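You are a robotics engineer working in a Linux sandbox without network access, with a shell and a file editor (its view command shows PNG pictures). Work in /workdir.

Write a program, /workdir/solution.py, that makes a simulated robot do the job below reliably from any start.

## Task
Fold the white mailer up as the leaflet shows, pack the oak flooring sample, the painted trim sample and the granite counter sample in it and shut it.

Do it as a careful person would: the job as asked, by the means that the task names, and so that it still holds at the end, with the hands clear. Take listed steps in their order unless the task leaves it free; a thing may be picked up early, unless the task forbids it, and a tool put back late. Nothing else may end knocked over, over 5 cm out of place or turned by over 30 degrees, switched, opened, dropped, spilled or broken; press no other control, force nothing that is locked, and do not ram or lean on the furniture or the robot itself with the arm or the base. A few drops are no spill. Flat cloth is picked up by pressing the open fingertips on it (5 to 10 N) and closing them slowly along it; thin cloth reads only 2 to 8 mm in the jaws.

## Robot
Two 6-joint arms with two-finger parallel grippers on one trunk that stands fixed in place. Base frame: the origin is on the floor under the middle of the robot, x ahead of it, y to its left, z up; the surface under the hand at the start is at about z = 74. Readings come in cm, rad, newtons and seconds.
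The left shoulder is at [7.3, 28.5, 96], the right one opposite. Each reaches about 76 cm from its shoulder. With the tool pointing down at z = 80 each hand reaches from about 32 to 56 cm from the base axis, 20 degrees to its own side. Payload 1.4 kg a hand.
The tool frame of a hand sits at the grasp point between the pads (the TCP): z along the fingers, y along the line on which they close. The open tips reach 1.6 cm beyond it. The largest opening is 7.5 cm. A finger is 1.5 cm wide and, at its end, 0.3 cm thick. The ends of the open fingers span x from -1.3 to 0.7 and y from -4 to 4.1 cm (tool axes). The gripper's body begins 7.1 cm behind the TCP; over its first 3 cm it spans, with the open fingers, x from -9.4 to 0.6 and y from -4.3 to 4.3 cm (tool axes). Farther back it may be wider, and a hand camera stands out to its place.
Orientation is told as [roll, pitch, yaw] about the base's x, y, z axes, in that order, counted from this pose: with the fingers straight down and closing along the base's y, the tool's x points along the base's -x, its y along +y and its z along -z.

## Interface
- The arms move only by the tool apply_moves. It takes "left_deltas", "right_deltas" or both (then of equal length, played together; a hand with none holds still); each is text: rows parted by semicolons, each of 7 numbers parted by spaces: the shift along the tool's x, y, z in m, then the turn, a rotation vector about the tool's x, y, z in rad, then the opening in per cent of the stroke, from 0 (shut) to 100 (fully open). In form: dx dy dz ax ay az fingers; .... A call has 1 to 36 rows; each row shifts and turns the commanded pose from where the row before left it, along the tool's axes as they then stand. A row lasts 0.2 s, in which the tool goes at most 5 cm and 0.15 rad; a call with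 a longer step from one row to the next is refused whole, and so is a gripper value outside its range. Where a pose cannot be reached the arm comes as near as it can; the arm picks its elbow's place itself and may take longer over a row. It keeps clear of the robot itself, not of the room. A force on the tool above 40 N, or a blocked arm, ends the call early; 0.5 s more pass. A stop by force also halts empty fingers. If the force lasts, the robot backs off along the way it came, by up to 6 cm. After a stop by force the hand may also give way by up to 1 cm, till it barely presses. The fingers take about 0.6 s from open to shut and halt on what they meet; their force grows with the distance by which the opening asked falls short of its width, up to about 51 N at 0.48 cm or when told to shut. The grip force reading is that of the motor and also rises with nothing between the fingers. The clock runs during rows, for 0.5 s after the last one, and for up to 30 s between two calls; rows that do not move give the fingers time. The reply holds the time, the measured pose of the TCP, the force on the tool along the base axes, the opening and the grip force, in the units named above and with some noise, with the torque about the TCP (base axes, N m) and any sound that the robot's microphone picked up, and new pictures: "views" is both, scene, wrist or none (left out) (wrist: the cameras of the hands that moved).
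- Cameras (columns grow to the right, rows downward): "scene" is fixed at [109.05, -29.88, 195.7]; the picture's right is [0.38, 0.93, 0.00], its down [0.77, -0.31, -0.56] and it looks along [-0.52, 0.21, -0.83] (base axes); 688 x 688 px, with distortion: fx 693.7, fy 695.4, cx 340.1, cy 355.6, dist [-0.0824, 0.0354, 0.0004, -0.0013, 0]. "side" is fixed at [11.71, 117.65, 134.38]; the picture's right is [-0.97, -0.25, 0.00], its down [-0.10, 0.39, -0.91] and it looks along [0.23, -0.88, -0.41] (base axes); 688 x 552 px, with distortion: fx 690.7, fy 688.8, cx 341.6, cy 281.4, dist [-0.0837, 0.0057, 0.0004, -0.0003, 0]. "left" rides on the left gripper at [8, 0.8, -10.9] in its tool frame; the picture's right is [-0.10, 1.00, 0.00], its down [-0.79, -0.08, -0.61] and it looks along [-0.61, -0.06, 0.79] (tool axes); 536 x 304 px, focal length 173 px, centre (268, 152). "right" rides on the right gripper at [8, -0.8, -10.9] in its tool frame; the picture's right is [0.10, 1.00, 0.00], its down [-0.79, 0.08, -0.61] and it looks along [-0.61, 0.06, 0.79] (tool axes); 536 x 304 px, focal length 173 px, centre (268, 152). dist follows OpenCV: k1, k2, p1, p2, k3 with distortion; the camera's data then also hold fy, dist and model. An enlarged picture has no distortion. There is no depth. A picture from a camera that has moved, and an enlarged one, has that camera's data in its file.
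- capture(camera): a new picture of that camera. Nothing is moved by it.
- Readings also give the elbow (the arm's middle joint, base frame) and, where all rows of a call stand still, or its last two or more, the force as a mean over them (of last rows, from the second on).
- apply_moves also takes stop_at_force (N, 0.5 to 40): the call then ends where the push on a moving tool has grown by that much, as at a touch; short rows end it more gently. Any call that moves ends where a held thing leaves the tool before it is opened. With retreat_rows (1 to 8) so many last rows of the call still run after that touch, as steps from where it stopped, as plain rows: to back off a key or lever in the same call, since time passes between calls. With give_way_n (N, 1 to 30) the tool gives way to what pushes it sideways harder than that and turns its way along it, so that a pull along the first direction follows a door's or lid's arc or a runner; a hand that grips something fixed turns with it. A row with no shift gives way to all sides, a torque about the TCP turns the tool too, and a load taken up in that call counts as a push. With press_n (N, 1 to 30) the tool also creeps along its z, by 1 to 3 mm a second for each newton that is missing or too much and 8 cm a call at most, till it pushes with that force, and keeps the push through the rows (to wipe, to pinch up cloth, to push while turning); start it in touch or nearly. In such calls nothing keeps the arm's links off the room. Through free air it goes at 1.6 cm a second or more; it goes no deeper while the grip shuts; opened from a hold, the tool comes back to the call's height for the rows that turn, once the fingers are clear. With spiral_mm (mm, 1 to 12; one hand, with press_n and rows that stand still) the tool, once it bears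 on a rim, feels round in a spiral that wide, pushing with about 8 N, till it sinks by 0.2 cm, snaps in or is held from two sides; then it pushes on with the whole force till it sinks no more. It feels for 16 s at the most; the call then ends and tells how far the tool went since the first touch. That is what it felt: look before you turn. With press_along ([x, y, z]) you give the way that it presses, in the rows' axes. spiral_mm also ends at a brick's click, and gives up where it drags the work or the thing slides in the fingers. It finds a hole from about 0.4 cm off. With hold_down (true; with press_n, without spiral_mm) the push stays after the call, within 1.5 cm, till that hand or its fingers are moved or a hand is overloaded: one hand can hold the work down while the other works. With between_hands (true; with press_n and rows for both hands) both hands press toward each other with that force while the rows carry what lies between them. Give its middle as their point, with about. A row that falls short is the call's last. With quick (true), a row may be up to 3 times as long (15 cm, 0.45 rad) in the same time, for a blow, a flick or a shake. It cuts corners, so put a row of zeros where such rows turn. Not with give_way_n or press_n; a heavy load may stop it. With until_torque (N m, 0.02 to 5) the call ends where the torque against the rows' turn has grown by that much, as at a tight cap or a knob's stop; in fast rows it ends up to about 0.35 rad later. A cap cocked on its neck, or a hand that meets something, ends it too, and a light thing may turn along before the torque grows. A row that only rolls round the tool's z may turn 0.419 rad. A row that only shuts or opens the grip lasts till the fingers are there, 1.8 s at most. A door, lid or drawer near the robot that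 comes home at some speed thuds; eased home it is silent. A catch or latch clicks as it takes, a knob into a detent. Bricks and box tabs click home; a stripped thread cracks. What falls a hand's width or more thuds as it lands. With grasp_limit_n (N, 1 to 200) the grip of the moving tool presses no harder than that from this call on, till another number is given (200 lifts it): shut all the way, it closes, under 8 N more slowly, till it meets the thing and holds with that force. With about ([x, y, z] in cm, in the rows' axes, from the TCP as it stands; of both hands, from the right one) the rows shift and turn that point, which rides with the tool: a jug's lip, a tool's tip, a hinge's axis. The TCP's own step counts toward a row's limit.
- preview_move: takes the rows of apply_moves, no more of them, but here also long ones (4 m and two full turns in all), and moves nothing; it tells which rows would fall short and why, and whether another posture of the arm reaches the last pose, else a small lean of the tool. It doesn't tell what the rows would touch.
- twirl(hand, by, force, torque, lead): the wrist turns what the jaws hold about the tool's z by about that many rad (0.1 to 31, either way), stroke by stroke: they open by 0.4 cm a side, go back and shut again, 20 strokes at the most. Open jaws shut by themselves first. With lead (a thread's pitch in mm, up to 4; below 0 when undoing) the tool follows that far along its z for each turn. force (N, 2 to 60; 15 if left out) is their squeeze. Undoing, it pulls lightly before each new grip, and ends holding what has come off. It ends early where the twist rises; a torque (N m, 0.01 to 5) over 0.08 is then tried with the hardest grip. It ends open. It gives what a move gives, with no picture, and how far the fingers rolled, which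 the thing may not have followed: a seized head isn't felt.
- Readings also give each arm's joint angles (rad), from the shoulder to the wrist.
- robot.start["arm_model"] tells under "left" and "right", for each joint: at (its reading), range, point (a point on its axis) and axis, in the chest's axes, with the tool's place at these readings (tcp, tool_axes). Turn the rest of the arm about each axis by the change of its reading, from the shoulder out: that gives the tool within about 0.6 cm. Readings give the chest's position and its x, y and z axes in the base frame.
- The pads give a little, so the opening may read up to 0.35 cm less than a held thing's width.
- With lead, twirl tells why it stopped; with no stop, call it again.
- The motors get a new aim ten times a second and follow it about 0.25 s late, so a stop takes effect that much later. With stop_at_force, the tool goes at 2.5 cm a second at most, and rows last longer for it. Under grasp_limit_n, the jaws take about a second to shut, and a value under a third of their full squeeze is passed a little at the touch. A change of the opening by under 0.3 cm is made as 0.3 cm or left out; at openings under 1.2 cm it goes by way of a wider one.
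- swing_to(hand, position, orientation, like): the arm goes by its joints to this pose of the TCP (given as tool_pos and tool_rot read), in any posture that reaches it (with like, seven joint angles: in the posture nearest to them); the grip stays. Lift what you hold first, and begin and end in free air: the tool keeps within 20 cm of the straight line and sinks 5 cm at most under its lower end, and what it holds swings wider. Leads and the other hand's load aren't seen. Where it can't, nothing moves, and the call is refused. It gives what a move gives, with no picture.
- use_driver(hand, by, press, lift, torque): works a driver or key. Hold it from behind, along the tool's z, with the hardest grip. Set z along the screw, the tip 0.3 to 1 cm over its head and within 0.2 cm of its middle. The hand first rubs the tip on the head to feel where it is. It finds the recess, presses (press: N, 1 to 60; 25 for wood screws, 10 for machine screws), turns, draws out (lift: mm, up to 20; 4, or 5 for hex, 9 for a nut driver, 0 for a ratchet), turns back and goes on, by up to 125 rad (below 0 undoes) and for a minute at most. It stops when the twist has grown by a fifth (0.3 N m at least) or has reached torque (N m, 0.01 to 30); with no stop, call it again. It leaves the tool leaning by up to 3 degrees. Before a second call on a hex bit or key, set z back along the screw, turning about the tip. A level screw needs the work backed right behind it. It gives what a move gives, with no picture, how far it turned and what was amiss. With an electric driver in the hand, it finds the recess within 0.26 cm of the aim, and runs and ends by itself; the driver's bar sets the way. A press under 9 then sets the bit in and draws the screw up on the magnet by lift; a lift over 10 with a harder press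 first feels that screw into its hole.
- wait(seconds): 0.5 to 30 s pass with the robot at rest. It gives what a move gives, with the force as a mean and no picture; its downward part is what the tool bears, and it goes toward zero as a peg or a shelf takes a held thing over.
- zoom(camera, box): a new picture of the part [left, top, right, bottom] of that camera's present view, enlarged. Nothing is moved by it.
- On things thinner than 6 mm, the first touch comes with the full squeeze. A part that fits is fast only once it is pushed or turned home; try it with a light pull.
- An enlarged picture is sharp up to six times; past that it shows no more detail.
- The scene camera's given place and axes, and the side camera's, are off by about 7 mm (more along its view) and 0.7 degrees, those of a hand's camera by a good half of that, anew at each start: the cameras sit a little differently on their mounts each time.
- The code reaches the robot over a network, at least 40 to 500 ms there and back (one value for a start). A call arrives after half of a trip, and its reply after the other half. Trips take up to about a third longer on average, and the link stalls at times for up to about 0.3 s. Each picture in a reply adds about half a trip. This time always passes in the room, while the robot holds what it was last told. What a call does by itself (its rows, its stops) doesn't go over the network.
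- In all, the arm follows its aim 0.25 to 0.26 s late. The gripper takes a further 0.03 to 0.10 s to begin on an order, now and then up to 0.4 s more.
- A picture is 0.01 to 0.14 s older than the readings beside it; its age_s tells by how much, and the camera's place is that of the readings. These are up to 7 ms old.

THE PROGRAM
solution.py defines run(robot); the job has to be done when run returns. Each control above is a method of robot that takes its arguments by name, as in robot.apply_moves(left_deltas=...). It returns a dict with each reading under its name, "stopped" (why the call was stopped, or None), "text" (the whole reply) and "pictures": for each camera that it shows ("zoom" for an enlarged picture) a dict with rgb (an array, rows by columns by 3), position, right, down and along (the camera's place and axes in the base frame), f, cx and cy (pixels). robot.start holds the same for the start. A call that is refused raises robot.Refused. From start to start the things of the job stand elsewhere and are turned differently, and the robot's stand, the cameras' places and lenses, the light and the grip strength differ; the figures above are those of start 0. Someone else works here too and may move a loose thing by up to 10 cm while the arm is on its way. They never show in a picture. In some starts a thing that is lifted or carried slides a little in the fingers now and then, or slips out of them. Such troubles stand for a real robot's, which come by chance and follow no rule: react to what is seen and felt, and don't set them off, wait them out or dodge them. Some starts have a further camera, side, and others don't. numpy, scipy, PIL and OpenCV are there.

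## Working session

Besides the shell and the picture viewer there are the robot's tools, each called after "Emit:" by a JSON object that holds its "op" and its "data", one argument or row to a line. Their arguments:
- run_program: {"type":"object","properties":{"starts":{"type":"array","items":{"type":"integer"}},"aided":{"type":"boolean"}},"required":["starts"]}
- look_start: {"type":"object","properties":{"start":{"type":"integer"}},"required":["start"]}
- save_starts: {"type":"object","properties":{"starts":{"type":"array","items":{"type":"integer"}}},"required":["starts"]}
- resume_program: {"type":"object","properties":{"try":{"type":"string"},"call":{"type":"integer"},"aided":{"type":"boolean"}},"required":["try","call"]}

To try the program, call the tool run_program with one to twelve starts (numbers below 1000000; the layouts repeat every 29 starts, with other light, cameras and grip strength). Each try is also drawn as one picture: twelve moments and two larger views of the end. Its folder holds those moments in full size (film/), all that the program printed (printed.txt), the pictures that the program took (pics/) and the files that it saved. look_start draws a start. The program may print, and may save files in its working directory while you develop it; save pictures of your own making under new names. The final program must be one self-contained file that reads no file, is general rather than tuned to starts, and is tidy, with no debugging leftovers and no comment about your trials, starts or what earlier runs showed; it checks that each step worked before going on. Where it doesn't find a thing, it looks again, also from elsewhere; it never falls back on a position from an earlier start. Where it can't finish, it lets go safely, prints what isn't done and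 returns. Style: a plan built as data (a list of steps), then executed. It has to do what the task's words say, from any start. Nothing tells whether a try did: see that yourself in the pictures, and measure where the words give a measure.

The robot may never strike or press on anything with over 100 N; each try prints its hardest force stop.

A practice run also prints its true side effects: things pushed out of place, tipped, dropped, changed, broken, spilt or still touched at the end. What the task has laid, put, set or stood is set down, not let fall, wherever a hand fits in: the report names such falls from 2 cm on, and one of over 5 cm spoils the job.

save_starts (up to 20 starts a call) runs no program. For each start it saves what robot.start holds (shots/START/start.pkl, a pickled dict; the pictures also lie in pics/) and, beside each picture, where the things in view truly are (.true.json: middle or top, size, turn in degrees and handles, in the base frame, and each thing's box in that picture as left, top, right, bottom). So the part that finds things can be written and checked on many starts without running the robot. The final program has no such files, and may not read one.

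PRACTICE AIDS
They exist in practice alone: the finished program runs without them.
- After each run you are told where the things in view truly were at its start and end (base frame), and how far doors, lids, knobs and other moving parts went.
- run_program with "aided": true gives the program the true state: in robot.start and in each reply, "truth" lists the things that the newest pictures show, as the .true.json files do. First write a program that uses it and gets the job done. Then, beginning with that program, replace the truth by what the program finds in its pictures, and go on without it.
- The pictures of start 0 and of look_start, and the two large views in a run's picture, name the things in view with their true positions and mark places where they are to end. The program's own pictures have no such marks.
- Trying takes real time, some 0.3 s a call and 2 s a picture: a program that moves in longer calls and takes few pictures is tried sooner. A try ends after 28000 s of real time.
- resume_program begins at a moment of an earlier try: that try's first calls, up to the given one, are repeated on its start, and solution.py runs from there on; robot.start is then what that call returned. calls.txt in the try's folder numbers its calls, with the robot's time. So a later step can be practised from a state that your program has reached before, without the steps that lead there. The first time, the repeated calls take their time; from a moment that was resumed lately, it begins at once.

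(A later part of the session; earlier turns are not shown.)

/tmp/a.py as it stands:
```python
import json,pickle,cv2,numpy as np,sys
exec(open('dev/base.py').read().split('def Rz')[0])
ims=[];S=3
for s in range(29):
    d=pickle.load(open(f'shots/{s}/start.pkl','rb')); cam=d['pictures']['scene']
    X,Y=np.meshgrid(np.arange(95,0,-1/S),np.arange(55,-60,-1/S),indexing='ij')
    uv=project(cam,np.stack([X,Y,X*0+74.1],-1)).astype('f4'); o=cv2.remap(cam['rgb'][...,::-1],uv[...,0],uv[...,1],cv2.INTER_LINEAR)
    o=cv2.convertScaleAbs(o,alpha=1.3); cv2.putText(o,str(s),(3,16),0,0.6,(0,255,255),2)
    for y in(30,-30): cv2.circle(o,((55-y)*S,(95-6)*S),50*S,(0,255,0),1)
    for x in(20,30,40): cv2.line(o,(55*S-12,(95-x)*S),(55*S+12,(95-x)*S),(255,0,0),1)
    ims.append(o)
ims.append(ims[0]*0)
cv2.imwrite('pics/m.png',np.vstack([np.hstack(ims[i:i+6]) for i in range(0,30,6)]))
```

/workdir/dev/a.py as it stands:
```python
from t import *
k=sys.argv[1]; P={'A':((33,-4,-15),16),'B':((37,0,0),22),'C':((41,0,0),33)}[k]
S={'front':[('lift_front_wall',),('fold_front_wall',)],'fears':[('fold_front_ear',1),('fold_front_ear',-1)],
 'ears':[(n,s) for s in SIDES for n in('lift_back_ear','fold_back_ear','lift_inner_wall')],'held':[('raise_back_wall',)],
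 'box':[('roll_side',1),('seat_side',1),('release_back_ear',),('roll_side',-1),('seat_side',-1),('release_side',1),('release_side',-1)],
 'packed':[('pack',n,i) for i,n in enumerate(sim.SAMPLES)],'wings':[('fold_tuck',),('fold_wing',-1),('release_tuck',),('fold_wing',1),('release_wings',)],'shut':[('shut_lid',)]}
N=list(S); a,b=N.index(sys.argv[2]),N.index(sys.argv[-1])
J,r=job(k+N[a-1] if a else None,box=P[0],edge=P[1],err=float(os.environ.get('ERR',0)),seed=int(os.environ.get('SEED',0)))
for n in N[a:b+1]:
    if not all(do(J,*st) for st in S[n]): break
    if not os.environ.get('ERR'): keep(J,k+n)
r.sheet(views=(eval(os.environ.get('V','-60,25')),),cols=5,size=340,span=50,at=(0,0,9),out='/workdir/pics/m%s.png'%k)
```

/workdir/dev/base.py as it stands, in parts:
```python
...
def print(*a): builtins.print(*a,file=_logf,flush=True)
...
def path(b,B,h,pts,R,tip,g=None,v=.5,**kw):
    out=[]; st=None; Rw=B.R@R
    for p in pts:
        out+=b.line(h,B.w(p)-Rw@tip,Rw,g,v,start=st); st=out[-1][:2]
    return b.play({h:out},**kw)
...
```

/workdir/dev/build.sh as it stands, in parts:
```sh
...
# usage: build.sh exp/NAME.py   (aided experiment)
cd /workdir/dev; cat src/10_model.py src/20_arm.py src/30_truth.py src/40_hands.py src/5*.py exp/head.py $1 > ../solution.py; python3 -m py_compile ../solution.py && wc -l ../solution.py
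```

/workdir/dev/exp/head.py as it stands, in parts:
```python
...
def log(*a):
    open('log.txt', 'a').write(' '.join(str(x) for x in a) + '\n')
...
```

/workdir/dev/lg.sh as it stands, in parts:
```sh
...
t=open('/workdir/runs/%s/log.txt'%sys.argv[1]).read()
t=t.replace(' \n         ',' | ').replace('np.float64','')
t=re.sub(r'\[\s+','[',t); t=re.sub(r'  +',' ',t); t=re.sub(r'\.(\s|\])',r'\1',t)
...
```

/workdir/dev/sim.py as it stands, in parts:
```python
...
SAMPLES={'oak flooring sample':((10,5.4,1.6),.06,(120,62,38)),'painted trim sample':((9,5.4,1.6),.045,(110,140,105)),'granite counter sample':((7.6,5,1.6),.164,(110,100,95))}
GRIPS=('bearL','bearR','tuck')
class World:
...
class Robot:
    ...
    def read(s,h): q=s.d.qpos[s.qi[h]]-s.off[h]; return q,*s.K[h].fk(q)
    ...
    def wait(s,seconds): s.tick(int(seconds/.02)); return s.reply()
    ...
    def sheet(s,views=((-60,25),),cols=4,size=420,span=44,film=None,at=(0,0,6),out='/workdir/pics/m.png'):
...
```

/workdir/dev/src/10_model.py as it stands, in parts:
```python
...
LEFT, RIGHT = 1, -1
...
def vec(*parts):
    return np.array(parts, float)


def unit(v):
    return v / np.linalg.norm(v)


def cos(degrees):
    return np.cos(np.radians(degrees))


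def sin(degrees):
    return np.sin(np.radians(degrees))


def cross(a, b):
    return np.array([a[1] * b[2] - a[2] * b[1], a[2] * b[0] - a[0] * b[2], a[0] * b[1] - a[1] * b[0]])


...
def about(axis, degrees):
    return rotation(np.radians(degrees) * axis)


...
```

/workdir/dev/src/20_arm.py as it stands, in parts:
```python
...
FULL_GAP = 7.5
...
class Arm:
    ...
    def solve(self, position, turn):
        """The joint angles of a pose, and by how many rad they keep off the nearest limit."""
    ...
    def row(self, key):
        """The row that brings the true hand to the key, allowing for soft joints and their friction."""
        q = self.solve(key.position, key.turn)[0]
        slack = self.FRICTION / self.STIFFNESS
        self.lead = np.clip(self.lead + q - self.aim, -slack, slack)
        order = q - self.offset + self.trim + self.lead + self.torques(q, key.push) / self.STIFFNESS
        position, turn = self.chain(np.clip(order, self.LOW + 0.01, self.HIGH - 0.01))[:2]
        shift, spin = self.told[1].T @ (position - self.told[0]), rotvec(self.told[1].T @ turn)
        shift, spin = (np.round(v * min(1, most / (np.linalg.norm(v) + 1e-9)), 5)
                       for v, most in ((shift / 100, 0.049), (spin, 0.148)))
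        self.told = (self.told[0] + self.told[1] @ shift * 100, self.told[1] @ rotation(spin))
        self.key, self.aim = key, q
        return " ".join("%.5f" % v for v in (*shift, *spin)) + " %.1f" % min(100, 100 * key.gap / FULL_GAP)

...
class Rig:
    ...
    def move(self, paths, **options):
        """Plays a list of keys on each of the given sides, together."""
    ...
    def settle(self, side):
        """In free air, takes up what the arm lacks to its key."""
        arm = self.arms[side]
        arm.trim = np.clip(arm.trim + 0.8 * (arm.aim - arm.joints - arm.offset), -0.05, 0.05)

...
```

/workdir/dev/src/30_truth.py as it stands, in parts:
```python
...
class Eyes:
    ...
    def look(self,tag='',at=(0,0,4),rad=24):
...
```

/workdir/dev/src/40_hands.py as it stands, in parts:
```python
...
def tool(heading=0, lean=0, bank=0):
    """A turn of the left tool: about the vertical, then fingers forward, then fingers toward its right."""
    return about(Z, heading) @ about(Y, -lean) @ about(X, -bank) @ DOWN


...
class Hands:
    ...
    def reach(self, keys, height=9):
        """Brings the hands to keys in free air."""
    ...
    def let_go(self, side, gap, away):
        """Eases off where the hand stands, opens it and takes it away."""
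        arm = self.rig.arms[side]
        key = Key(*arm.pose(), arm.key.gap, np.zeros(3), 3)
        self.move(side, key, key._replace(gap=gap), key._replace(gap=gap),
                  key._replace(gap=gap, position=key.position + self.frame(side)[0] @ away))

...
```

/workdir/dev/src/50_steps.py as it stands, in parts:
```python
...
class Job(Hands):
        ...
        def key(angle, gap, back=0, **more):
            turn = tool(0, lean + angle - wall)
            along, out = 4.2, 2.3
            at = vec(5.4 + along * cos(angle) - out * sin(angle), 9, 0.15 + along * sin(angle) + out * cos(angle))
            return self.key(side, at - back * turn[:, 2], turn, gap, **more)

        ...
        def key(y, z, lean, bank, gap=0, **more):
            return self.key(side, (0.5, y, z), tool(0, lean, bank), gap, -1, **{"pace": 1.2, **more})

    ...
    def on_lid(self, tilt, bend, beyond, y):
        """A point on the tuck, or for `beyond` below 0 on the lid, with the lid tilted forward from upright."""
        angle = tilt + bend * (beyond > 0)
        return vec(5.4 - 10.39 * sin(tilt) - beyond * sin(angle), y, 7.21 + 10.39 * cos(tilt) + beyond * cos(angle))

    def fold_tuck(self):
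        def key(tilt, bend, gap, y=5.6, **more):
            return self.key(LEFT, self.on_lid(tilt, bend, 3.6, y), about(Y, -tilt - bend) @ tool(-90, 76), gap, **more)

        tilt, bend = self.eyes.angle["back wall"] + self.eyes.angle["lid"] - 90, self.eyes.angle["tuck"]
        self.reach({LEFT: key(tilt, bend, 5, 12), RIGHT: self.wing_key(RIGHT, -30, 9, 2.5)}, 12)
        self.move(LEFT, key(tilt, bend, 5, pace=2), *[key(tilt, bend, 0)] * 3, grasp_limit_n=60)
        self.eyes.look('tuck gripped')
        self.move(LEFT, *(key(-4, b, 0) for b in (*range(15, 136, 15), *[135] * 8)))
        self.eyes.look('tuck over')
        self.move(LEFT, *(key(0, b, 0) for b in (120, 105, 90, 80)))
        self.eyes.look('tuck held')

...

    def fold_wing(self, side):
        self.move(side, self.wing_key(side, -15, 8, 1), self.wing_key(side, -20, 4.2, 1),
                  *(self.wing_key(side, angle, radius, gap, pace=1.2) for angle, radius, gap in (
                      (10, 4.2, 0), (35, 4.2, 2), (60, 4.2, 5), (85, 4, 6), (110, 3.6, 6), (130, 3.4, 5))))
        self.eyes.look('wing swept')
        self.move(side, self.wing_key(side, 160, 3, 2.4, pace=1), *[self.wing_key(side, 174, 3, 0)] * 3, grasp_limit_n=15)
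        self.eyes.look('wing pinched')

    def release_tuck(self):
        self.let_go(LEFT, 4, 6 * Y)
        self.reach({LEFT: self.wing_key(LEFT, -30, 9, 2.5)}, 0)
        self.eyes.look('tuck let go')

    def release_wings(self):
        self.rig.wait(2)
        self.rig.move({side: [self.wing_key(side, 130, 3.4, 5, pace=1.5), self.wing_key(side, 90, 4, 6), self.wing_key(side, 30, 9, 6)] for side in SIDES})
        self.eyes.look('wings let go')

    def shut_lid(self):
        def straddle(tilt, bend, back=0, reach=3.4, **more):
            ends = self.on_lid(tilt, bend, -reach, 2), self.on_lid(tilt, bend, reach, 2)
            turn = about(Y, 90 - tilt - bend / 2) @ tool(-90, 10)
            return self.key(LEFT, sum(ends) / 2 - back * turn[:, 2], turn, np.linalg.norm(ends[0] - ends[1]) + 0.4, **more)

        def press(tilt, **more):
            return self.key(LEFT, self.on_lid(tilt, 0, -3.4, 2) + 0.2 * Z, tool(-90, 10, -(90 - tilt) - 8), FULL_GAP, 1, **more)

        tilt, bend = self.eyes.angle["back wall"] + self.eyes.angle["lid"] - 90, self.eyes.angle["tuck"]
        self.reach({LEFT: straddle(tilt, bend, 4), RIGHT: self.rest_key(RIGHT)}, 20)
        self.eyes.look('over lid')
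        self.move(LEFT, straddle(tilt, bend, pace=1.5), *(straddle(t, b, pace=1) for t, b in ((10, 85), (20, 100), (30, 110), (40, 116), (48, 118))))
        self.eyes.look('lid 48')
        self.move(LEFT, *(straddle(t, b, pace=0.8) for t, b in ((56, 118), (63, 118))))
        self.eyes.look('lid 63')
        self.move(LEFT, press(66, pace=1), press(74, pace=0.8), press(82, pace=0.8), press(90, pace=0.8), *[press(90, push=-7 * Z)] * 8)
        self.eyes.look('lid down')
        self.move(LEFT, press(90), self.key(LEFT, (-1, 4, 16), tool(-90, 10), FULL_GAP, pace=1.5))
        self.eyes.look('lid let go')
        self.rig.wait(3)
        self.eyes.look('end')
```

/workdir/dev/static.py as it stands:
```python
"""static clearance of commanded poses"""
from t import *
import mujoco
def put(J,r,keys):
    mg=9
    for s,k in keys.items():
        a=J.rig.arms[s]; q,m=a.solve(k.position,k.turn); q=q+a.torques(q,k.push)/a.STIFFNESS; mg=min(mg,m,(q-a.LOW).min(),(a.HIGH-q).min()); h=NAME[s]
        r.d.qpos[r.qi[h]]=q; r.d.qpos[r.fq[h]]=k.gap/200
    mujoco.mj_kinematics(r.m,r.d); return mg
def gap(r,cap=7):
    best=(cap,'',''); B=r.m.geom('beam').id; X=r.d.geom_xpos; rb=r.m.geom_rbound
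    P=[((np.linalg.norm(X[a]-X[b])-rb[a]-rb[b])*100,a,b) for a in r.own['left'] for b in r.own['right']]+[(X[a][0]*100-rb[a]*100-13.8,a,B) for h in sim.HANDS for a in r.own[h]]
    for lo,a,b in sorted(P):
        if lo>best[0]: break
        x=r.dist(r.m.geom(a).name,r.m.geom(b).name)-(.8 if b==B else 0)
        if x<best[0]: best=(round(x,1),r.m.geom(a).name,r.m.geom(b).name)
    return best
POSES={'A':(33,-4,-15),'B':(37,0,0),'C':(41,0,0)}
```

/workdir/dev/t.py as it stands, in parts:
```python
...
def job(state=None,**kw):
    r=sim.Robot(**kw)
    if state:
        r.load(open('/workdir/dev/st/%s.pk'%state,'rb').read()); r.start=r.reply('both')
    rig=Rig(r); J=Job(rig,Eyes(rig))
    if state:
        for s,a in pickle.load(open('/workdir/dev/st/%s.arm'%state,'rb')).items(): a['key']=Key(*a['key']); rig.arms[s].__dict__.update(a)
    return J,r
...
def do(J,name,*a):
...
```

```bash
cd /workdir/dev; cat > /tmp/d2.py <<'E'
import sys; sys.path.insert(0,'/workdir/dev')
from static import *
J,r=job(); a=J.rig.arms[LEFT]
for pl in ((39,0,0),(39,0,-8),(39,0,8),(35,-4,-10)):
  J.eyes.place=vec(*pl)
  for head,lean in ((-90,76),(-90,60),(-90,45),(-75,76),(-105,70)):
    o=[]
    for b in range(0,136,15):
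        k=J.key(LEFT,J.on_lid(-4,b,3.6,5.6),about(Y,4-b)@tool(head,lean)); q,m=a.solve(*k[:2]); o.append((m,q))
    i=np.argmin([x[0] for x in o]); print(pl,head,lean,np.round([x[0] for x in o],2),o[i][1])
for pl in ((39,0,0),(39,0,-8),(39,0,8),(35,-4,-10),(35,-4,10)):
  J.eyes.place=vec(*pl)
  for head,lean in ((-90,72),(-80,72),(-75,72),(-90,60)):
    print(pl,head,lean,[np.round(a.solve(*J.key(LEFT,(x,y,12.4),tool(head,lean))[:2])[1],2) for x,y in ((9,16),(6,12),(3,8),(5.4,5))],a.solve(*J.key(LEFT,(9,16,12.4),tool(head,lean))[:2])[0])
E
python3 /tmp/d2.py | sed 's/np.float64//g'
```

```text
(39, 0, 0) -90 76 [ 0.26  0.31  0.36  0.41  0.45  0.25 -0.1  -0.4  -0.61 -0.74] [-0.26  1.18  2.3  -2.27  1.1   1.95]
(39, 0, 0) -90 60 [ 0.53  0.61  0.69  0.68  0.47  0.33 -0.18 -0.58 -0.83 -0.95] [-0.39  1.34  2.27 -2.49  0.72  1.91]
(39, 0, 0) -90 45 [ 0.48  0.88  0.96  0.75  0.5   0.32 -0.18 -0.66 -0.92 -1.04] [-0.54  1.44  2.19 -2.57  0.34  1.94]
(39, 0, 0) -75 76 [ 0.5   0.55  0.58  0.21 -0.19 -0.55 -0.82 -0.99 -1.1  -1.18] [-0.25  1.44  1.89 -2.71  1.13  1.35]
(39, 0, 0) -105 70 [ 0.03  0.36  0.41  0.39  0.34  0.26  0.16  0.03 -0.23 -0.51] [-0.35  1.02  2.54 -2.04  0.79  2.28]
(39, 0, -8) -90 76 [ 0.21  0.23  0.25  0.27  0.29  0.3   0.01 -0.34 -0.61 -0.79] [-0.23  1.23  2.13 -2.33  1.26  1.75]
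(39, 0, -8) -90 60 [ 0.43  0.53  0.58  0.62  0.58  0.42 -0.09 -0.52 -0.79 -0.94] [-0.33  1.35  2.16 -2.48  0.89  1.77]
(39, 0, -8) -90 45 [ 0.25  0.72  0.8   0.77  0.56  0.37 -0.14 -0.63 -0.9  -1.02] [-0.47  1.44  2.13 -2.56  0.52  1.82]
(39, 0, -8) -75 76 [ 0.38  0.4   0.42  0.27 -0.17 -0.56 -0.86 -1.07 -1.21 -1.3 ] [-0.23  1.51  1.63 -2.84  1.2   1.  ]
(39, 0, -8) -105 70 [-0.61  0.04  0.09  0.1   0.09  0.05  0.   -0.06 -0.13 -0.42] [-0.23  1.27  0.24  2.15  1.19  2.04]
(39, 0, 8) -90 76 [ 0.36  0.43  0.51  0.53  0.4   0.13 -0.21 -0.48 -0.66 -0.76] [-0.31  1.17  2.42 -2.29  0.92  2.06]
(39, 0, 8) -90 60 [ 0.59  0.7   0.8   0.58  0.39  0.27 -0.24 -0.64 -0.87 -0.98] [-0.46  1.34  2.35 -2.51  0.53  2.01]
(39, 0, 8) -90 45 [ 0.67  0.97  0.95  0.69  0.47  0.3  -0.19 -0.67 -0.94 -1.06] [-0.62  1.44  2.23 -2.59  0.14  2.05]
(39, 0, 8) -75 76 [ 0.64  0.61  0.46  0.15 -0.24 -0.58 -0.83 -0.98 -1.06 -1.1 ] [-0.28  1.4   2.09 -2.63  1.01  1.62]
(39, 0, 8) -105 70 [ 0.3   0.39  0.5   0.61  0.53  0.41  0.26  0.05 -0.34 -0.6 ] [-0.43  1.04  2.61 -2.13  0.57  2.3 ]
(35, -4, -10) -90 76 [ 0.24  0.28  0.32  0.36  0.39  0.3  -0.06 -0.37 -0.59 -0.74] [-0.37  1.19  2.25 -2.27  1.16  1.9 ]
(35, -4, -10) -90 60 [ 0.51  0.58  0.65  0.72  0.51  0.37 -0.15 -0.56 -0.81 -0.94] [-0.49  1.34  2.23 -2.48  0.78  1.86]
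(35, -4, -10) -90 45 [ 0.41  0.83  0.9   0.78  0.52  0.34 -0.16 -0.65 -0.91 -1.03] [-0.64  1.44  2.17 -2.56  0.4   1.9 ]
(35, -4, -10) -75 76 [ 0.46  0.5   0.53  0.23 -0.18 -0.55 -0.82 -1.01 -1.13 -1.21] [-0.37  1.46  1.81 -2.74  1.16  1.24]
(35, -4, -10) -105 70 [-0.16  0.27  0.3   0.3   0.26  0.2   0.11  0.01 -0.18 -0.47] [-0.45  1.01  2.5  -2.01  0.86  2.28]
(39, 0, 0) -90 72 [(0.28), (0.28), (0.32), (0.35)] [0.05 0.78 1.5  1.01 1.25 1.72]
(39, 0, 0) -80 72 [(0.3), (0.36), (0.44), (0.49)] [0.04 0.57 1.88 0.31 1.23 1.17]
(39, 0, 0) -75 72 [(0.35), (0.42), (0.52), (0.58)] [0.04 0.51 2.03 0.   1.19 0.93]
(39, 0, 0) -90 60 [(0.49), (0.5), (0.53), (0.56)] [-0.01  0.68  1.53  0.91  1.05  1.55]
(39, 0, -8) -90 72 [(0.02), (0.28), (0.28), (0.29)] [0.01 1.05 1.   1.51 1.22 2.02]
(39, 0, -8) -80 72 [(0.28), (0.3), (0.34), (0.39)] [0.01 0.78 1.5  0.8  1.26 1.5 ]
(39, 0, -8) -75 72 [(0.3), (0.34), (0.4), (0.46)] [0.01 0.67 1.7  0.44 1.24 1.22]
(39, 0, -8) -90 60 [(0.27), (0.47), (0.49), (0.51)] [-0.04  0.9   1.14  1.27  1.04  1.76]
(39, 0, 8) -90 72 [(0.28), (0.33), (0.41), (0.45)] [0.08 0.55 1.89 0.51 1.25 1.37]
(39, 0, 8) -80 72 [(0.36), (0.45), (0.57), (0.62)] [ 0.07  0.42  2.19 -0.11  1.17  0.88]
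(39, 0, 8) -75 72 [(0.43), (0.54), (0.52), (0.66)] [ 0.05  0.38  2.3  -0.34  1.11  0.71]
(39, 0, 8) -90 60 [(0.5), (0.54), (0.6), (0.63)] [0.01 0.49 1.85 0.59 1.03 1.32]
(35, -4, -10) -90 72 [(0.23), (0.28), (0.3), (0.33)] [-0.09  0.87  1.34  1.18  1.25  1.83]
(35, -4, -10) -80 72 [(0.29), (0.33), (0.4), (0.45)] [-0.09  0.64  1.76  0.47  1.24  1.27]
(35, -4, -10) -75 72 [(0.33), (0.39), (0.48), (0.53)] [-0.1   0.56  1.92  0.14  1.21  1.02]
(35, -4, -10) -90 60 [(0.44), (0.49), (0.52), (0.54)] [-0.15  0.75  1.4   1.03  1.05  1.62]
(35, -4, 10) -90 72 [(0.34), (0.43), (0.54), (0.6)] [-0.03  0.35  2.27 -0.04  1.2   0.98]
(35, -4, 10) -80 72 [(0.47), (0.47), (0.42), (0.57)] [-0.06  0.28  2.48 -0.5   1.06  0.62]
(35, -4, 10) -75 72 [(0.5), (0.41), (0.37), (0.52)] [-0.08  0.25  2.56 -0.66  0.98  0.5 ]
(35, -4, 10) -90 60 [(0.55), (0.63), (0.69), (0.75)] [-0.1   0.29  2.17  0.24  0.98  1.06]
```

```bash
cd /workdir/dev; python3 - <<'P'
s=open('src/50_steps.py').read()
a=s.index("    def fold_tuck(self)"); b=s.index("    def fold_wing(self")
s=s[:a]+'''    def lid_tilt(self):
        return self.eyes.angle["back wall"] + self.eyes.angle["lid"] - 90

    def fold_tuck(self):
        def clamp(tilt, y, gap, **more):
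            return self.key(RIGHT, self.on_lid(tilt, 0, -2.4, y), about(Y, -tilt) @ tool(-88, 66), gap, **more)

        def key(bend, radius=4.4, y=5, **more):
            return self.key(LEFT, self.on_lid(0, bend, radius, y), tool(-78, 72), **{"pace": 1.4, **more})

        tilt = self.lid_tilt()
        behind = tilt * 3.4 + self.eyes.angle["tuck"] - 40
        self.reach({LEFT: key(behind, 5, 13, pace=3), RIGHT: clamp(tilt, 16, 5)}, 18)
        self.move(RIGHT, clamp(tilt, 6.6, 5, pace=2), *[clamp(tilt, 6.6, 0)] * 3, clamp(0, 6.6, 0, push=-5 * Z), grasp_limit_n=40)
        self.eyes.look('lid held')
        self.move(LEFT, key(behind, 5, pace=2), *(key(bend) for bend in (*range(-10, 140, 20), *[140] * 5)))
        self.eyes.look('tuck over')
        self.move(LEFT, key(110), key(80), key(60, 6, 13, pace=3), self.wing_key(LEFT, -15, 10, 1))
        self.eyes.look('tuck folded')

    def release_lid(self):
        self.let_go(RIGHT, 3, 9 * Y + 3 * Z)
        self.move(RIGHT, self.wing_key(RIGHT, -15, 10, 1))
        self.eyes.look('lid let go')

    def wing_key(self, side, angle, radius, gap, **more):
        """The key with the jaws' front finger at an angle round a wing's hinge."""
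        turn = tool(np.interp(angle, (60, 140), (-78, -89)), 70)
        return self.key(side, (5.4 - radius * sin(angle), 8.2 + radius * cos(angle), 12.2), turn, gap, -1, **more)

'''+s[b:]
a=s.index("    def release_tuck(self)"); b=s.index("    def release_wings(self")
s=s[:a]+s[b:]
s=s.replace('''self.eyes.angle["back wall"] + self.eyes.angle["lid"] - 90, self.eyes.angle["tuck"]''','''self.lid_tilt(), self.eyes.angle["tuck"]''')
open('src/50_steps.py','w').write(s)
t=open('a.py').read()
t=t.replace("[('fold_tuck',),('fold_wing',-1),('release_tuck',),('fold_wing',1),('release_wings',)]","[('fold_tuck',),('fold_wing',1),('release_lid',),('fold_wing',-1),('release_wings',)]")
open('a.py','w').write(t)
t=open('sim.py').read()
t=t.replace("GRIPS=('bearL','bearR','tuck')","GRIPS=('bearL','bearR')")
open('sim.py','w').write(t)
t=open('src/20_arm.py').read()
t=t.replace("        q = self.solve(key.position, key.turn)[0]\n        slack","        q, margin = self.solve(key.position, key.turn)\n        if margin < 0: log('      IK', self.name, np.round(q, 2), '%.2f' % margin)\n        slack")
open('src/20_arm.py','w').write(t)
P
time V=-50,20 python3 a.py B wings shut 2>&1 | cut -c1-200
```

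```text
-1 lid held     t260 [39.5  0.8 -9.3] tilt 0 fw=86 bw=85 lid=6 lfe=90 lbe=90 low=90 lwt=90 liw=90 rfe=90 rbe=90 row=90 rwt=90 riw=90
-1 tuck over    t267 [37.8  0.7 -3.7] tilt 0 tuck=4 rw=3
-1 tuck folded  t270 [37.   1.5 -6.9] tilt 0 lid=3 tuck=0 rw=0
== fold_tuck () 17s {'d': 15.1, 'a': 'lcam', 'b': 'beam', 't': 253.3} rpad>lid 42 rpad>tuck 15 rpad>wingR 23 lblade>tuck 9 rblade>tuck 11 lblade>lid 10
-1 wing swept   t274 [37.1  1.4 -7.5] tilt 1 lw=121
-1 wing pinched t276 [36.9  1.3 -5.8] tilt 0 lw=172
== fold_wing (1,) 6s {'d': 20.7, 'a': 'lw2', 'b': 'beam', 't': 272.6} rpad>lid 35 rpad>tuck 10 rpad>wingR 17 lblade>wingL 2 lpad>wingL 14 lpad>lid 12 lblade>lid 4
-1 lid let go   t280 [36.4  0.2 -5.7] tilt 0 lid=5 rw=4
== release_lid () 4s {'d': 19.1, 'a': 'rw2', 'b': 'beam', 't': 279.2} lpad>lid 16 lpad>wingL 16 rpad>lid 29 rpad>tuck 6 rpad>wingR 15
-1 wing swept   t284 [36.   0.2 -5.9] tilt 0 rw=130
-1 wing pinched t286 [36.   0.6 -7.9] tilt 0 rw=172
== fold_wing (-1,) 6s {'d': 13.5, 'a': 'rw3', 'b': 'beam', 't': 282.1} lpad>lid 15 lpad>wingL 17 rblade>wingR 2 rpad>wingR 15 rpad>lid 13
-1 wings let go t290 [36.1  0.6 -8.9] tilt 0 lid=1 lw=103 rw=96
== release_wings () 4s {'d': 12.4, 'a': 'rw3', 'b': 'beam', 't': 289.1} rblade>lid 0 rpad>wingR 2
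      IK left [-0.11  0.71  1.34  1.56  1.02  1.56] -0.02
      IK left [-0.14  0.79  1.24  1.67  0.97  1.56] -0.14
      IK left [-0.17  0.86  1.15  1.79  0.93  1.56] -0.26
      IK left [-0.21  0.94  1.06  1.91  0.89  1.57] -0.37
      IK left [-0.24  1.01  0.97  2.02  0.85  1.57] -0.49
      IK left [-0.27  1.08  0.88  2.14  0.81  1.57] -0.61
      IK left [-0.3   1.16  0.79  2.26  0.77  1.58] -0.72
      IK left [-0.34  1.23  0.7   2.37  0.73  1.58] -0.84
      IK left [-0.37  1.31  0.61  2.49  0.69  1.59] -0.96
      IK left [-0.4   1.38  0.51  2.61  0.64  1.59] -1.07
      IK left [-0.44  1.46  0.42  2.72  0.6   1.59] -1.19
      IK left [-0.47  1.53  0.33  2.84  0.56  1.6 ] -1.31
      IK left [-0.5   1.6   0.24  2.96  0.52  1.6 ] -1.42
      IK left [-0.5   1.61  0.24  2.95  0.52  1.6 ] -1.41
      IK left [-0.5   1.62  0.24  2.94  0.52  1.6 ] -1.40
      IK left [-0.5   1.63  0.24  2.93  0.52  1.6 ] -1.39
      IK left [-0.5   1.64  0.24  2.92  0.52  1.6 ] -1.39
      IK left [-0.5   1.65  0.24  2.91  0.52  1.6 ] -1.38
      IK left [-0.5   1.65  0.24  2.91  0.52  1.6 ] -1.59
      IK left [-0.5   1.66  0.24  2.9   0.52  1.6 ] -1.85
      IK left [-0.5   1.67  0.24  2.9   0.52  1.6 ] -2.12
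-1 over lid     t298 [ 35.4  -4.4 -27.3] tilt 0 lw=107
      IK left [-0.53  1.66  0.24  2.9   0.51  1.6 ] -2.13
      IK left [-0.56  1.66  0.24  2.9   0.49  1.6 ] -2.15
      IK left [-0.59  1.66  0.24  2.9   0.48  1.6 ] -2.17
      IK left [-0.63  1.66  0.24  2.9   0.46  1.6 ] -2.19
      IK left [-0.66  1.66  0.24  2.9   0.44  1.59] -2.22
      IK left [-0.69  1.66  0.24  2.9   0.43  1.59] -2.25
      IK left [-0.72  1.66  0.24  2.9   0.41  1.59] -2.28
      IK left [-0.72  1.62  0.24  2.8   0.42  1.56] -2.21
      IK left [-0.72  1.58  0.24  2.71  0.41  1.53] -2.11
      IK left [-0.72  1.54  0.24  2.62  0.41  1.49] -1.99
      IK left [-0.73  1.49  0.24  2.53  0.4   1.46] -1.84
      IK left [-0.74  1.45  0.24  2.44  0.39  1.43] -1.67
      IK left [-0.74  1.41  0.24  2.34  0.38  1.39] -1.47
      IK left [-0.75  1.37  0.24  2.25  0.36  1.36] -1.25
      IK left [-0.76  1.33  0.24  2.16  0.34  1.33] -1.02
      IK left [-0.77  1.3   0.24  2.08  0.32  1.31] -0.79
      IK left [-0.78  1.28  0.24  2.01  0.3   1.28] -0.56
      IK left [-0.8   1.25  0.24  1.93  0.27  1.26] -0.39
      IK left [-0.81  1.23  0.24  1.86  0.25  1.24] -0.33
      IK left [-0.82  0.99  0.7   1.56  0.22  1.22] -0.02
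-1 lid 48       t304 [ 27.3 -20.1  30.1] tilt 0 tuck=-2 lw=103
      IK left [-1.32  1.32  0.24  1.47 -0.44 -0.1 ] -0.06
      IK left [-1.33  1.33  0.24  1.48 -0.45 -0.15] -0.15
      IK left [-1.34  1.33  0.24  1.5  -0.46 -0.2 ] -0.24
      IK left [-1.35  1.34  0.24  1.52 -0.47 -0.25] -0.33
      IK left [-1.37  1.36  0.24  1.53 -0.52 -0.27] -0.36
      IK left [-1.39  1.38  0.24  1.54 -0.58 -0.3 ] -0.40
TROUBLE force left 47 []
== shut_lid () 20s {'d': 0.0, 'a': 'lmotor', 'b': 'rpbase', 't': 307.9} lblade>table 31 lrail>wingL 16 lweb>wingL 3 lbase>wingL 3 rrail>tuck 7 rbase>tuck 15 lrail>lid 6 lrail>tuck 17 lbase>tuck 3 rbla
real	0m18.589s
user	0m18.672s
sys	0m0.040s
```

```bash
cd /workdir/dev; python3 - <<'P'
s=open('src/50_steps.py').read()
s=s.replace("self.on_lid(tilt, 0, -2.4, y), about(Y, -tilt) @ tool(-88, 66)","self.on_lid(tilt, 0, -3.2, y), about(Y, -tilt) @ tool(-89, 73)").replace("clamp(tilt, 6.6,","clamp(tilt, 6.8,").replace("clamp(0, 6.6,","clamp(0, 6.8,")
a=s.index("    def shut_lid(self)")
s=s[:a]+'''    def shut_lid(self):
        def straddle(tilt, bend, y=5.3, slack=0, **more):
            ends = self.on_lid(tilt, bend, -3.3, y), self.on_lid(tilt, bend, 3.3, y)
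            turn = about(Y, 90 - tilt - bend / 2) @ tool(-84, 68)
            gap = min(FULL_GAP, np.linalg.norm(ends[0] - ends[1]) + 0.35 + slack)
            return self.key(LEFT, sum(ends) / 2 - (0.55 + slack / 2) * turn[:, 0], turn, gap, **more)

        def press(tilt, roll, lean, gap=FULL_GAP, **more):
            turn = about(Y, roll) @ tool(-84, lean)
            return self.key(LEFT, self.on_lid(tilt, 0, -3.3, 5.3) + 0.15 * Z - 0.55 * turn[:, 0], turn, gap, 1, **more)

        tilt, bend = self.lid_tilt(), self.eyes.angle["tuck"]
        self.rig.move({LEFT: [straddle(tilt, bend, 13, 2)], RIGHT: [self.wing_key(RIGHT, 30, 14, 6)]})
        self.rig.settle(LEFT)
        self.eyes.look('by lid')
        self.move(LEFT, straddle(tilt, bend, slack=2, pace=2), straddle(tilt, bend),
                  *(straddle(t, max(b, bend), pace=1.2) for t, b in ((12, 85), (24, 100), (36, 112), (47, 118))))
        self.eyes.look('lid 47')
        self.move(LEFT, *(straddle(t, 118, pace=0.8) for t in (55, 63)))
        self.eyes.look('lid 63')
        self.move(LEFT, press(65, -20, 66, pace=1), press(70, -5, 60, pace=0.8), press(80, 8, 52, pace=0.8), press(90, 10, 45, pace=0.8),
                  *[press(90, 10, 45, push=-7 * Z)] * 8)
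        self.eyes.look('lid down')
        self.move(LEFT, press(90, 10, 45), self.key(LEFT, (-3, 8, 14), tool(-84, 45), FULL_GAP, pace=1.5))
        self.eyes.look('lid let go')
        self.rig.wait(3)
        self.eyes.look('end')
'''
open('src/50_steps.py','w').write(s)
P
time V=-40,20 python3 a.py B wings shut 2>&1 | cut -c1-200 | head -60
```

```text
-1 lid held     t260 [39.4  0.7 -8.2] tilt 0 fw=86 bw=86 lid=5 lfe=90 lbe=90 low=90 lwt=90 liw=90 rfe=90 rbe=90 row=90 rwt=90 riw=90
-1 tuck over    t267 [39.1  0.8 -7.9] tilt 0 lid=6 tuck=134
-1 tuck folded  t270 [39.1  0.8 -8. ] tilt 0 tuck=72
== fold_tuck () 17s {'d': 15.1, 'a': 'lcam', 'b': 'beam', 't': 253.3} rpad>lid 34 rpad>wingR 28 lblade>tuck 5 rblade>tuck 6
-1 wing swept   t274 [39.   0.8 -8.2] tilt 0 lw=125
-1 wing pinched t276 [38.8  0.7 -7.3] tilt 0 lw=172
== fold_wing (1,) 6s {'d': 20.3, 'a': 'rw3', 'b': 'beam', 't': 275.0} rpad>lid 33 rpad>wingR 30 lblade>wingL 2 lpad>wingL 15 lpad>lid 11
-1 lid let go   t280 [38.5  0.  -6.4] tilt 0 
== release_lid () 4s {'d': 20.0, 'a': 'rw2', 'b': 'beam', 't': 278.8} lpad>lid 16 lpad>wingL 15 rpad>lid 21 rpad>wingR 26 rblade>tuck 3
-1 wing swept   t284 [38.  -0.1 -6.5] tilt 0 lid=5 rw=131
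-1 wing pinched t285 [38.   0.2 -8.4] tilt 0 rw=172
== fold_wing (-1,) 6s {'d': 15.1, 'a': 'rw3', 'b': 'beam', 't': 281.9} lpad>lid 15 lpad>wingL 16 rblade>wingR 2 rpad>wingR 15 rpad>lid 12
-1 wings let go t290 [38.1  0.3 -8.8] tilt 0 lid=2 lw=103 rw=96
== release_wings () 4s {'d': 14.0, 'a': 'rw3', 'b': 'beam', 't': 288.7} lpad>wingL 4 rpad>wingR 2
      IK left [-0.05  1.02  0.96  1.66  1.15  1.44] -0.13
      IK left [-0.06  1.19  0.65  1.91  1.14  1.42] -0.38
      IK left [-0.08  1.41  0.24  2.22  1.13  1.41] -0.68
      IK left [-0.09  1.44  0.24  2.31  1.13  1.4 ] -0.78
TROUBLE the left hand fell short ['row 8 q [-0.09  1.44  0.24  1.52  1.12  1.4 ] margin -0.01']
== shut_lid () 2s {'d': 10.1, 'a': 'rw2', 'b': 'beam', 't': 291.4} 
real	0m10.451s
user	0m10.526s
sys	0m0.095s
```

```bash
cd /workdir/dev; python3 - <<'P'
s=open('src/50_steps.py').read()
a=s.index("        def straddle(tilt"); b=s.index("        def press(tilt")
s=s[:a]+'''        def straddle(tilt, bend, y=5.3, slack=0, **more):
            ends = self.on_lid(tilt, bend, -3.3, y), self.on_lid(tilt, bend, 3.3, y)
            fingers, span = tool(-78, 70)[:, 2], ends[0] - ends[1]
            span = span - Y * (span @ fingers) / fingers[1]
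            turn = np.column_stack([cross(unit(span), fingers), unit(span), fingers])
            gap = min(FULL_GAP, np.linalg.norm(span) + 0.35 + slack)
            return self.key(LEFT, sum(ends) / 2 - (0.55 + slack / 2) * turn[:, 0], turn, gap, **more)

'''+s[b:]
s=s.replace("turn = about(Y, roll) @ tool(-84, lean)","turn = tool(-78, lean) @ about(Z, roll)").replace("tool(-84, 45)","tool(-78, 45)")
open('src/50_steps.py','w').write(s)
P
time V=-30,15 python3 a.py B shut 2>&1 | cut -c1-200 | head -40
```

```text
-1 by lid       t292 [38.1  0.3 -8.8] tilt 0 fw=86 bw=85 lid=2 tuck=72 lfe=90 lbe=90 low=90 lwt=90 liw=90 lw=103 rfe=90 rbe=90 row=90 rwt=90 riw=90 rw=96
-1 lid 47       t296 [37.8  0.2 -7.5] tilt 0 lid=45 tuck=113
-1 lid 63       t298 [37.8  0.1 -7.7] tilt 0 lid=64 tuck=111
-1 lid down     t304 [37.8  0.1 -7.8] tilt 0 fw=90 bw=87 lid=90 tuck=30
-1 lid let go   t307 [37.8  0.2 -7.7] tilt 0 fw=88 bw=85 lid=51 tuck=53
-1 end          t310 [37.8  0.2 -7.7] tilt 0 
== shut_lid () 21s {'d': 10.0, 'a': 'rw2', 'b': 'beam', 't': 306.2} lpad>lid 8 lpad>tuck 3
real	0m3.804s
user	0m3.979s
sys	0m0.026s
```

```bash
cd /workdir/dev; python3 - <<'P'
s=open('src/50_steps.py').read()
s=s.replace('''        return vec(5.4 - 10.39 * sin(tilt) - beyond * sin(angle), y, 7.21 + 10.39 * cos(tilt) + beyond * cos(angle))''','''        hinge = vec(5.4 + 7.06 * cos(self.eyes.angle["back wall"]), y, 7.2)
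        return hinge + 10.39 * vec(-sin(tilt), 0, cos(tilt)) + beyond * vec(-sin(angle), 0, cos(angle))''')
s=s.replace("def straddle(tilt, bend, y=5.3, slack=0, **more):","def straddle(tilt, bend, y=5.3, slack=0, down=3.3, **more):").replace("self.on_lid(tilt, bend, 3.3, y)","self.on_lid(tilt, bend, down, y)")
s=s.replace("*(straddle(t, 118, pace=0.8) for t in (55, 63)))","*(straddle(t, b, down=d, pace=0.8) for t, b, d in ((55, 120, 3.3), (63, 118, 3), (70, 110, 2.2))))")
s=s.replace("press(65, -20, 66, pace=1), press(70, -5, 60, pace=0.8), press(80, 8, 52, pace=0.8), press(90, 10, 45, pace=0.8)","press(74, 10, 66, 5.5, pace=0.8), press(82, -5, 58, pace=0.8), press(90, -10, 45, pace=0.8)").replace("press(90, 10, 45","press(90, -10, 45")
open('src/50_steps.py','w').write(s)
P
cat > /tmp/d1.py <<'E'
import sys; sys.path.insert(0,'/workdir/dev')
from t import *
J,r=job('Bwings',box=(37,0,0),edge=22)
r.every=.7; do(J,'shut_lid')
F=[f for f in r.film if not f[1]][3:21]
r.sheet(views=((85,10),),film=F,cols=6,size=280,span=34,at=(0,5,10))
E
python3 /tmp/d1.py | cut -c1-200
```

```text
-1 by lid       t292 [38.1  0.3 -8.8] tilt 0 fw=86 bw=85 lid=2 tuck=72 lfe=90 lbe=90 low=90 lwt=90 liw=90 lw=103 rfe=90 rbe=90 row=90 rwt=90 riw=90 rw=96
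-1 lid 47       t296 [38.   0.3 -8.4] tilt 0 lid=47 tuck=113
-1 lid 63       t299 [ 38.4   0.3 -11.1] tilt 0 lid=70 tuck=100
-1 lid down     t303 [ 38.4   0.4 -11. ] tilt 0 fw=85 bw=89 lid=93 tuck=85
-1 lid let go   t305 [ 38.4   0.4 -11. ] tilt 0 bw=85 lid=52 tuck=72
-1 end          t309 [ 38.4   0.4 -11. ] tilt 0 
== shut_lid () 19s {'d': 10.0, 'a': 'rw2', 'b': 'beam', 't': 304.6} lpad>lid 11 lpad>tuck 8 lblade>lid 10
```

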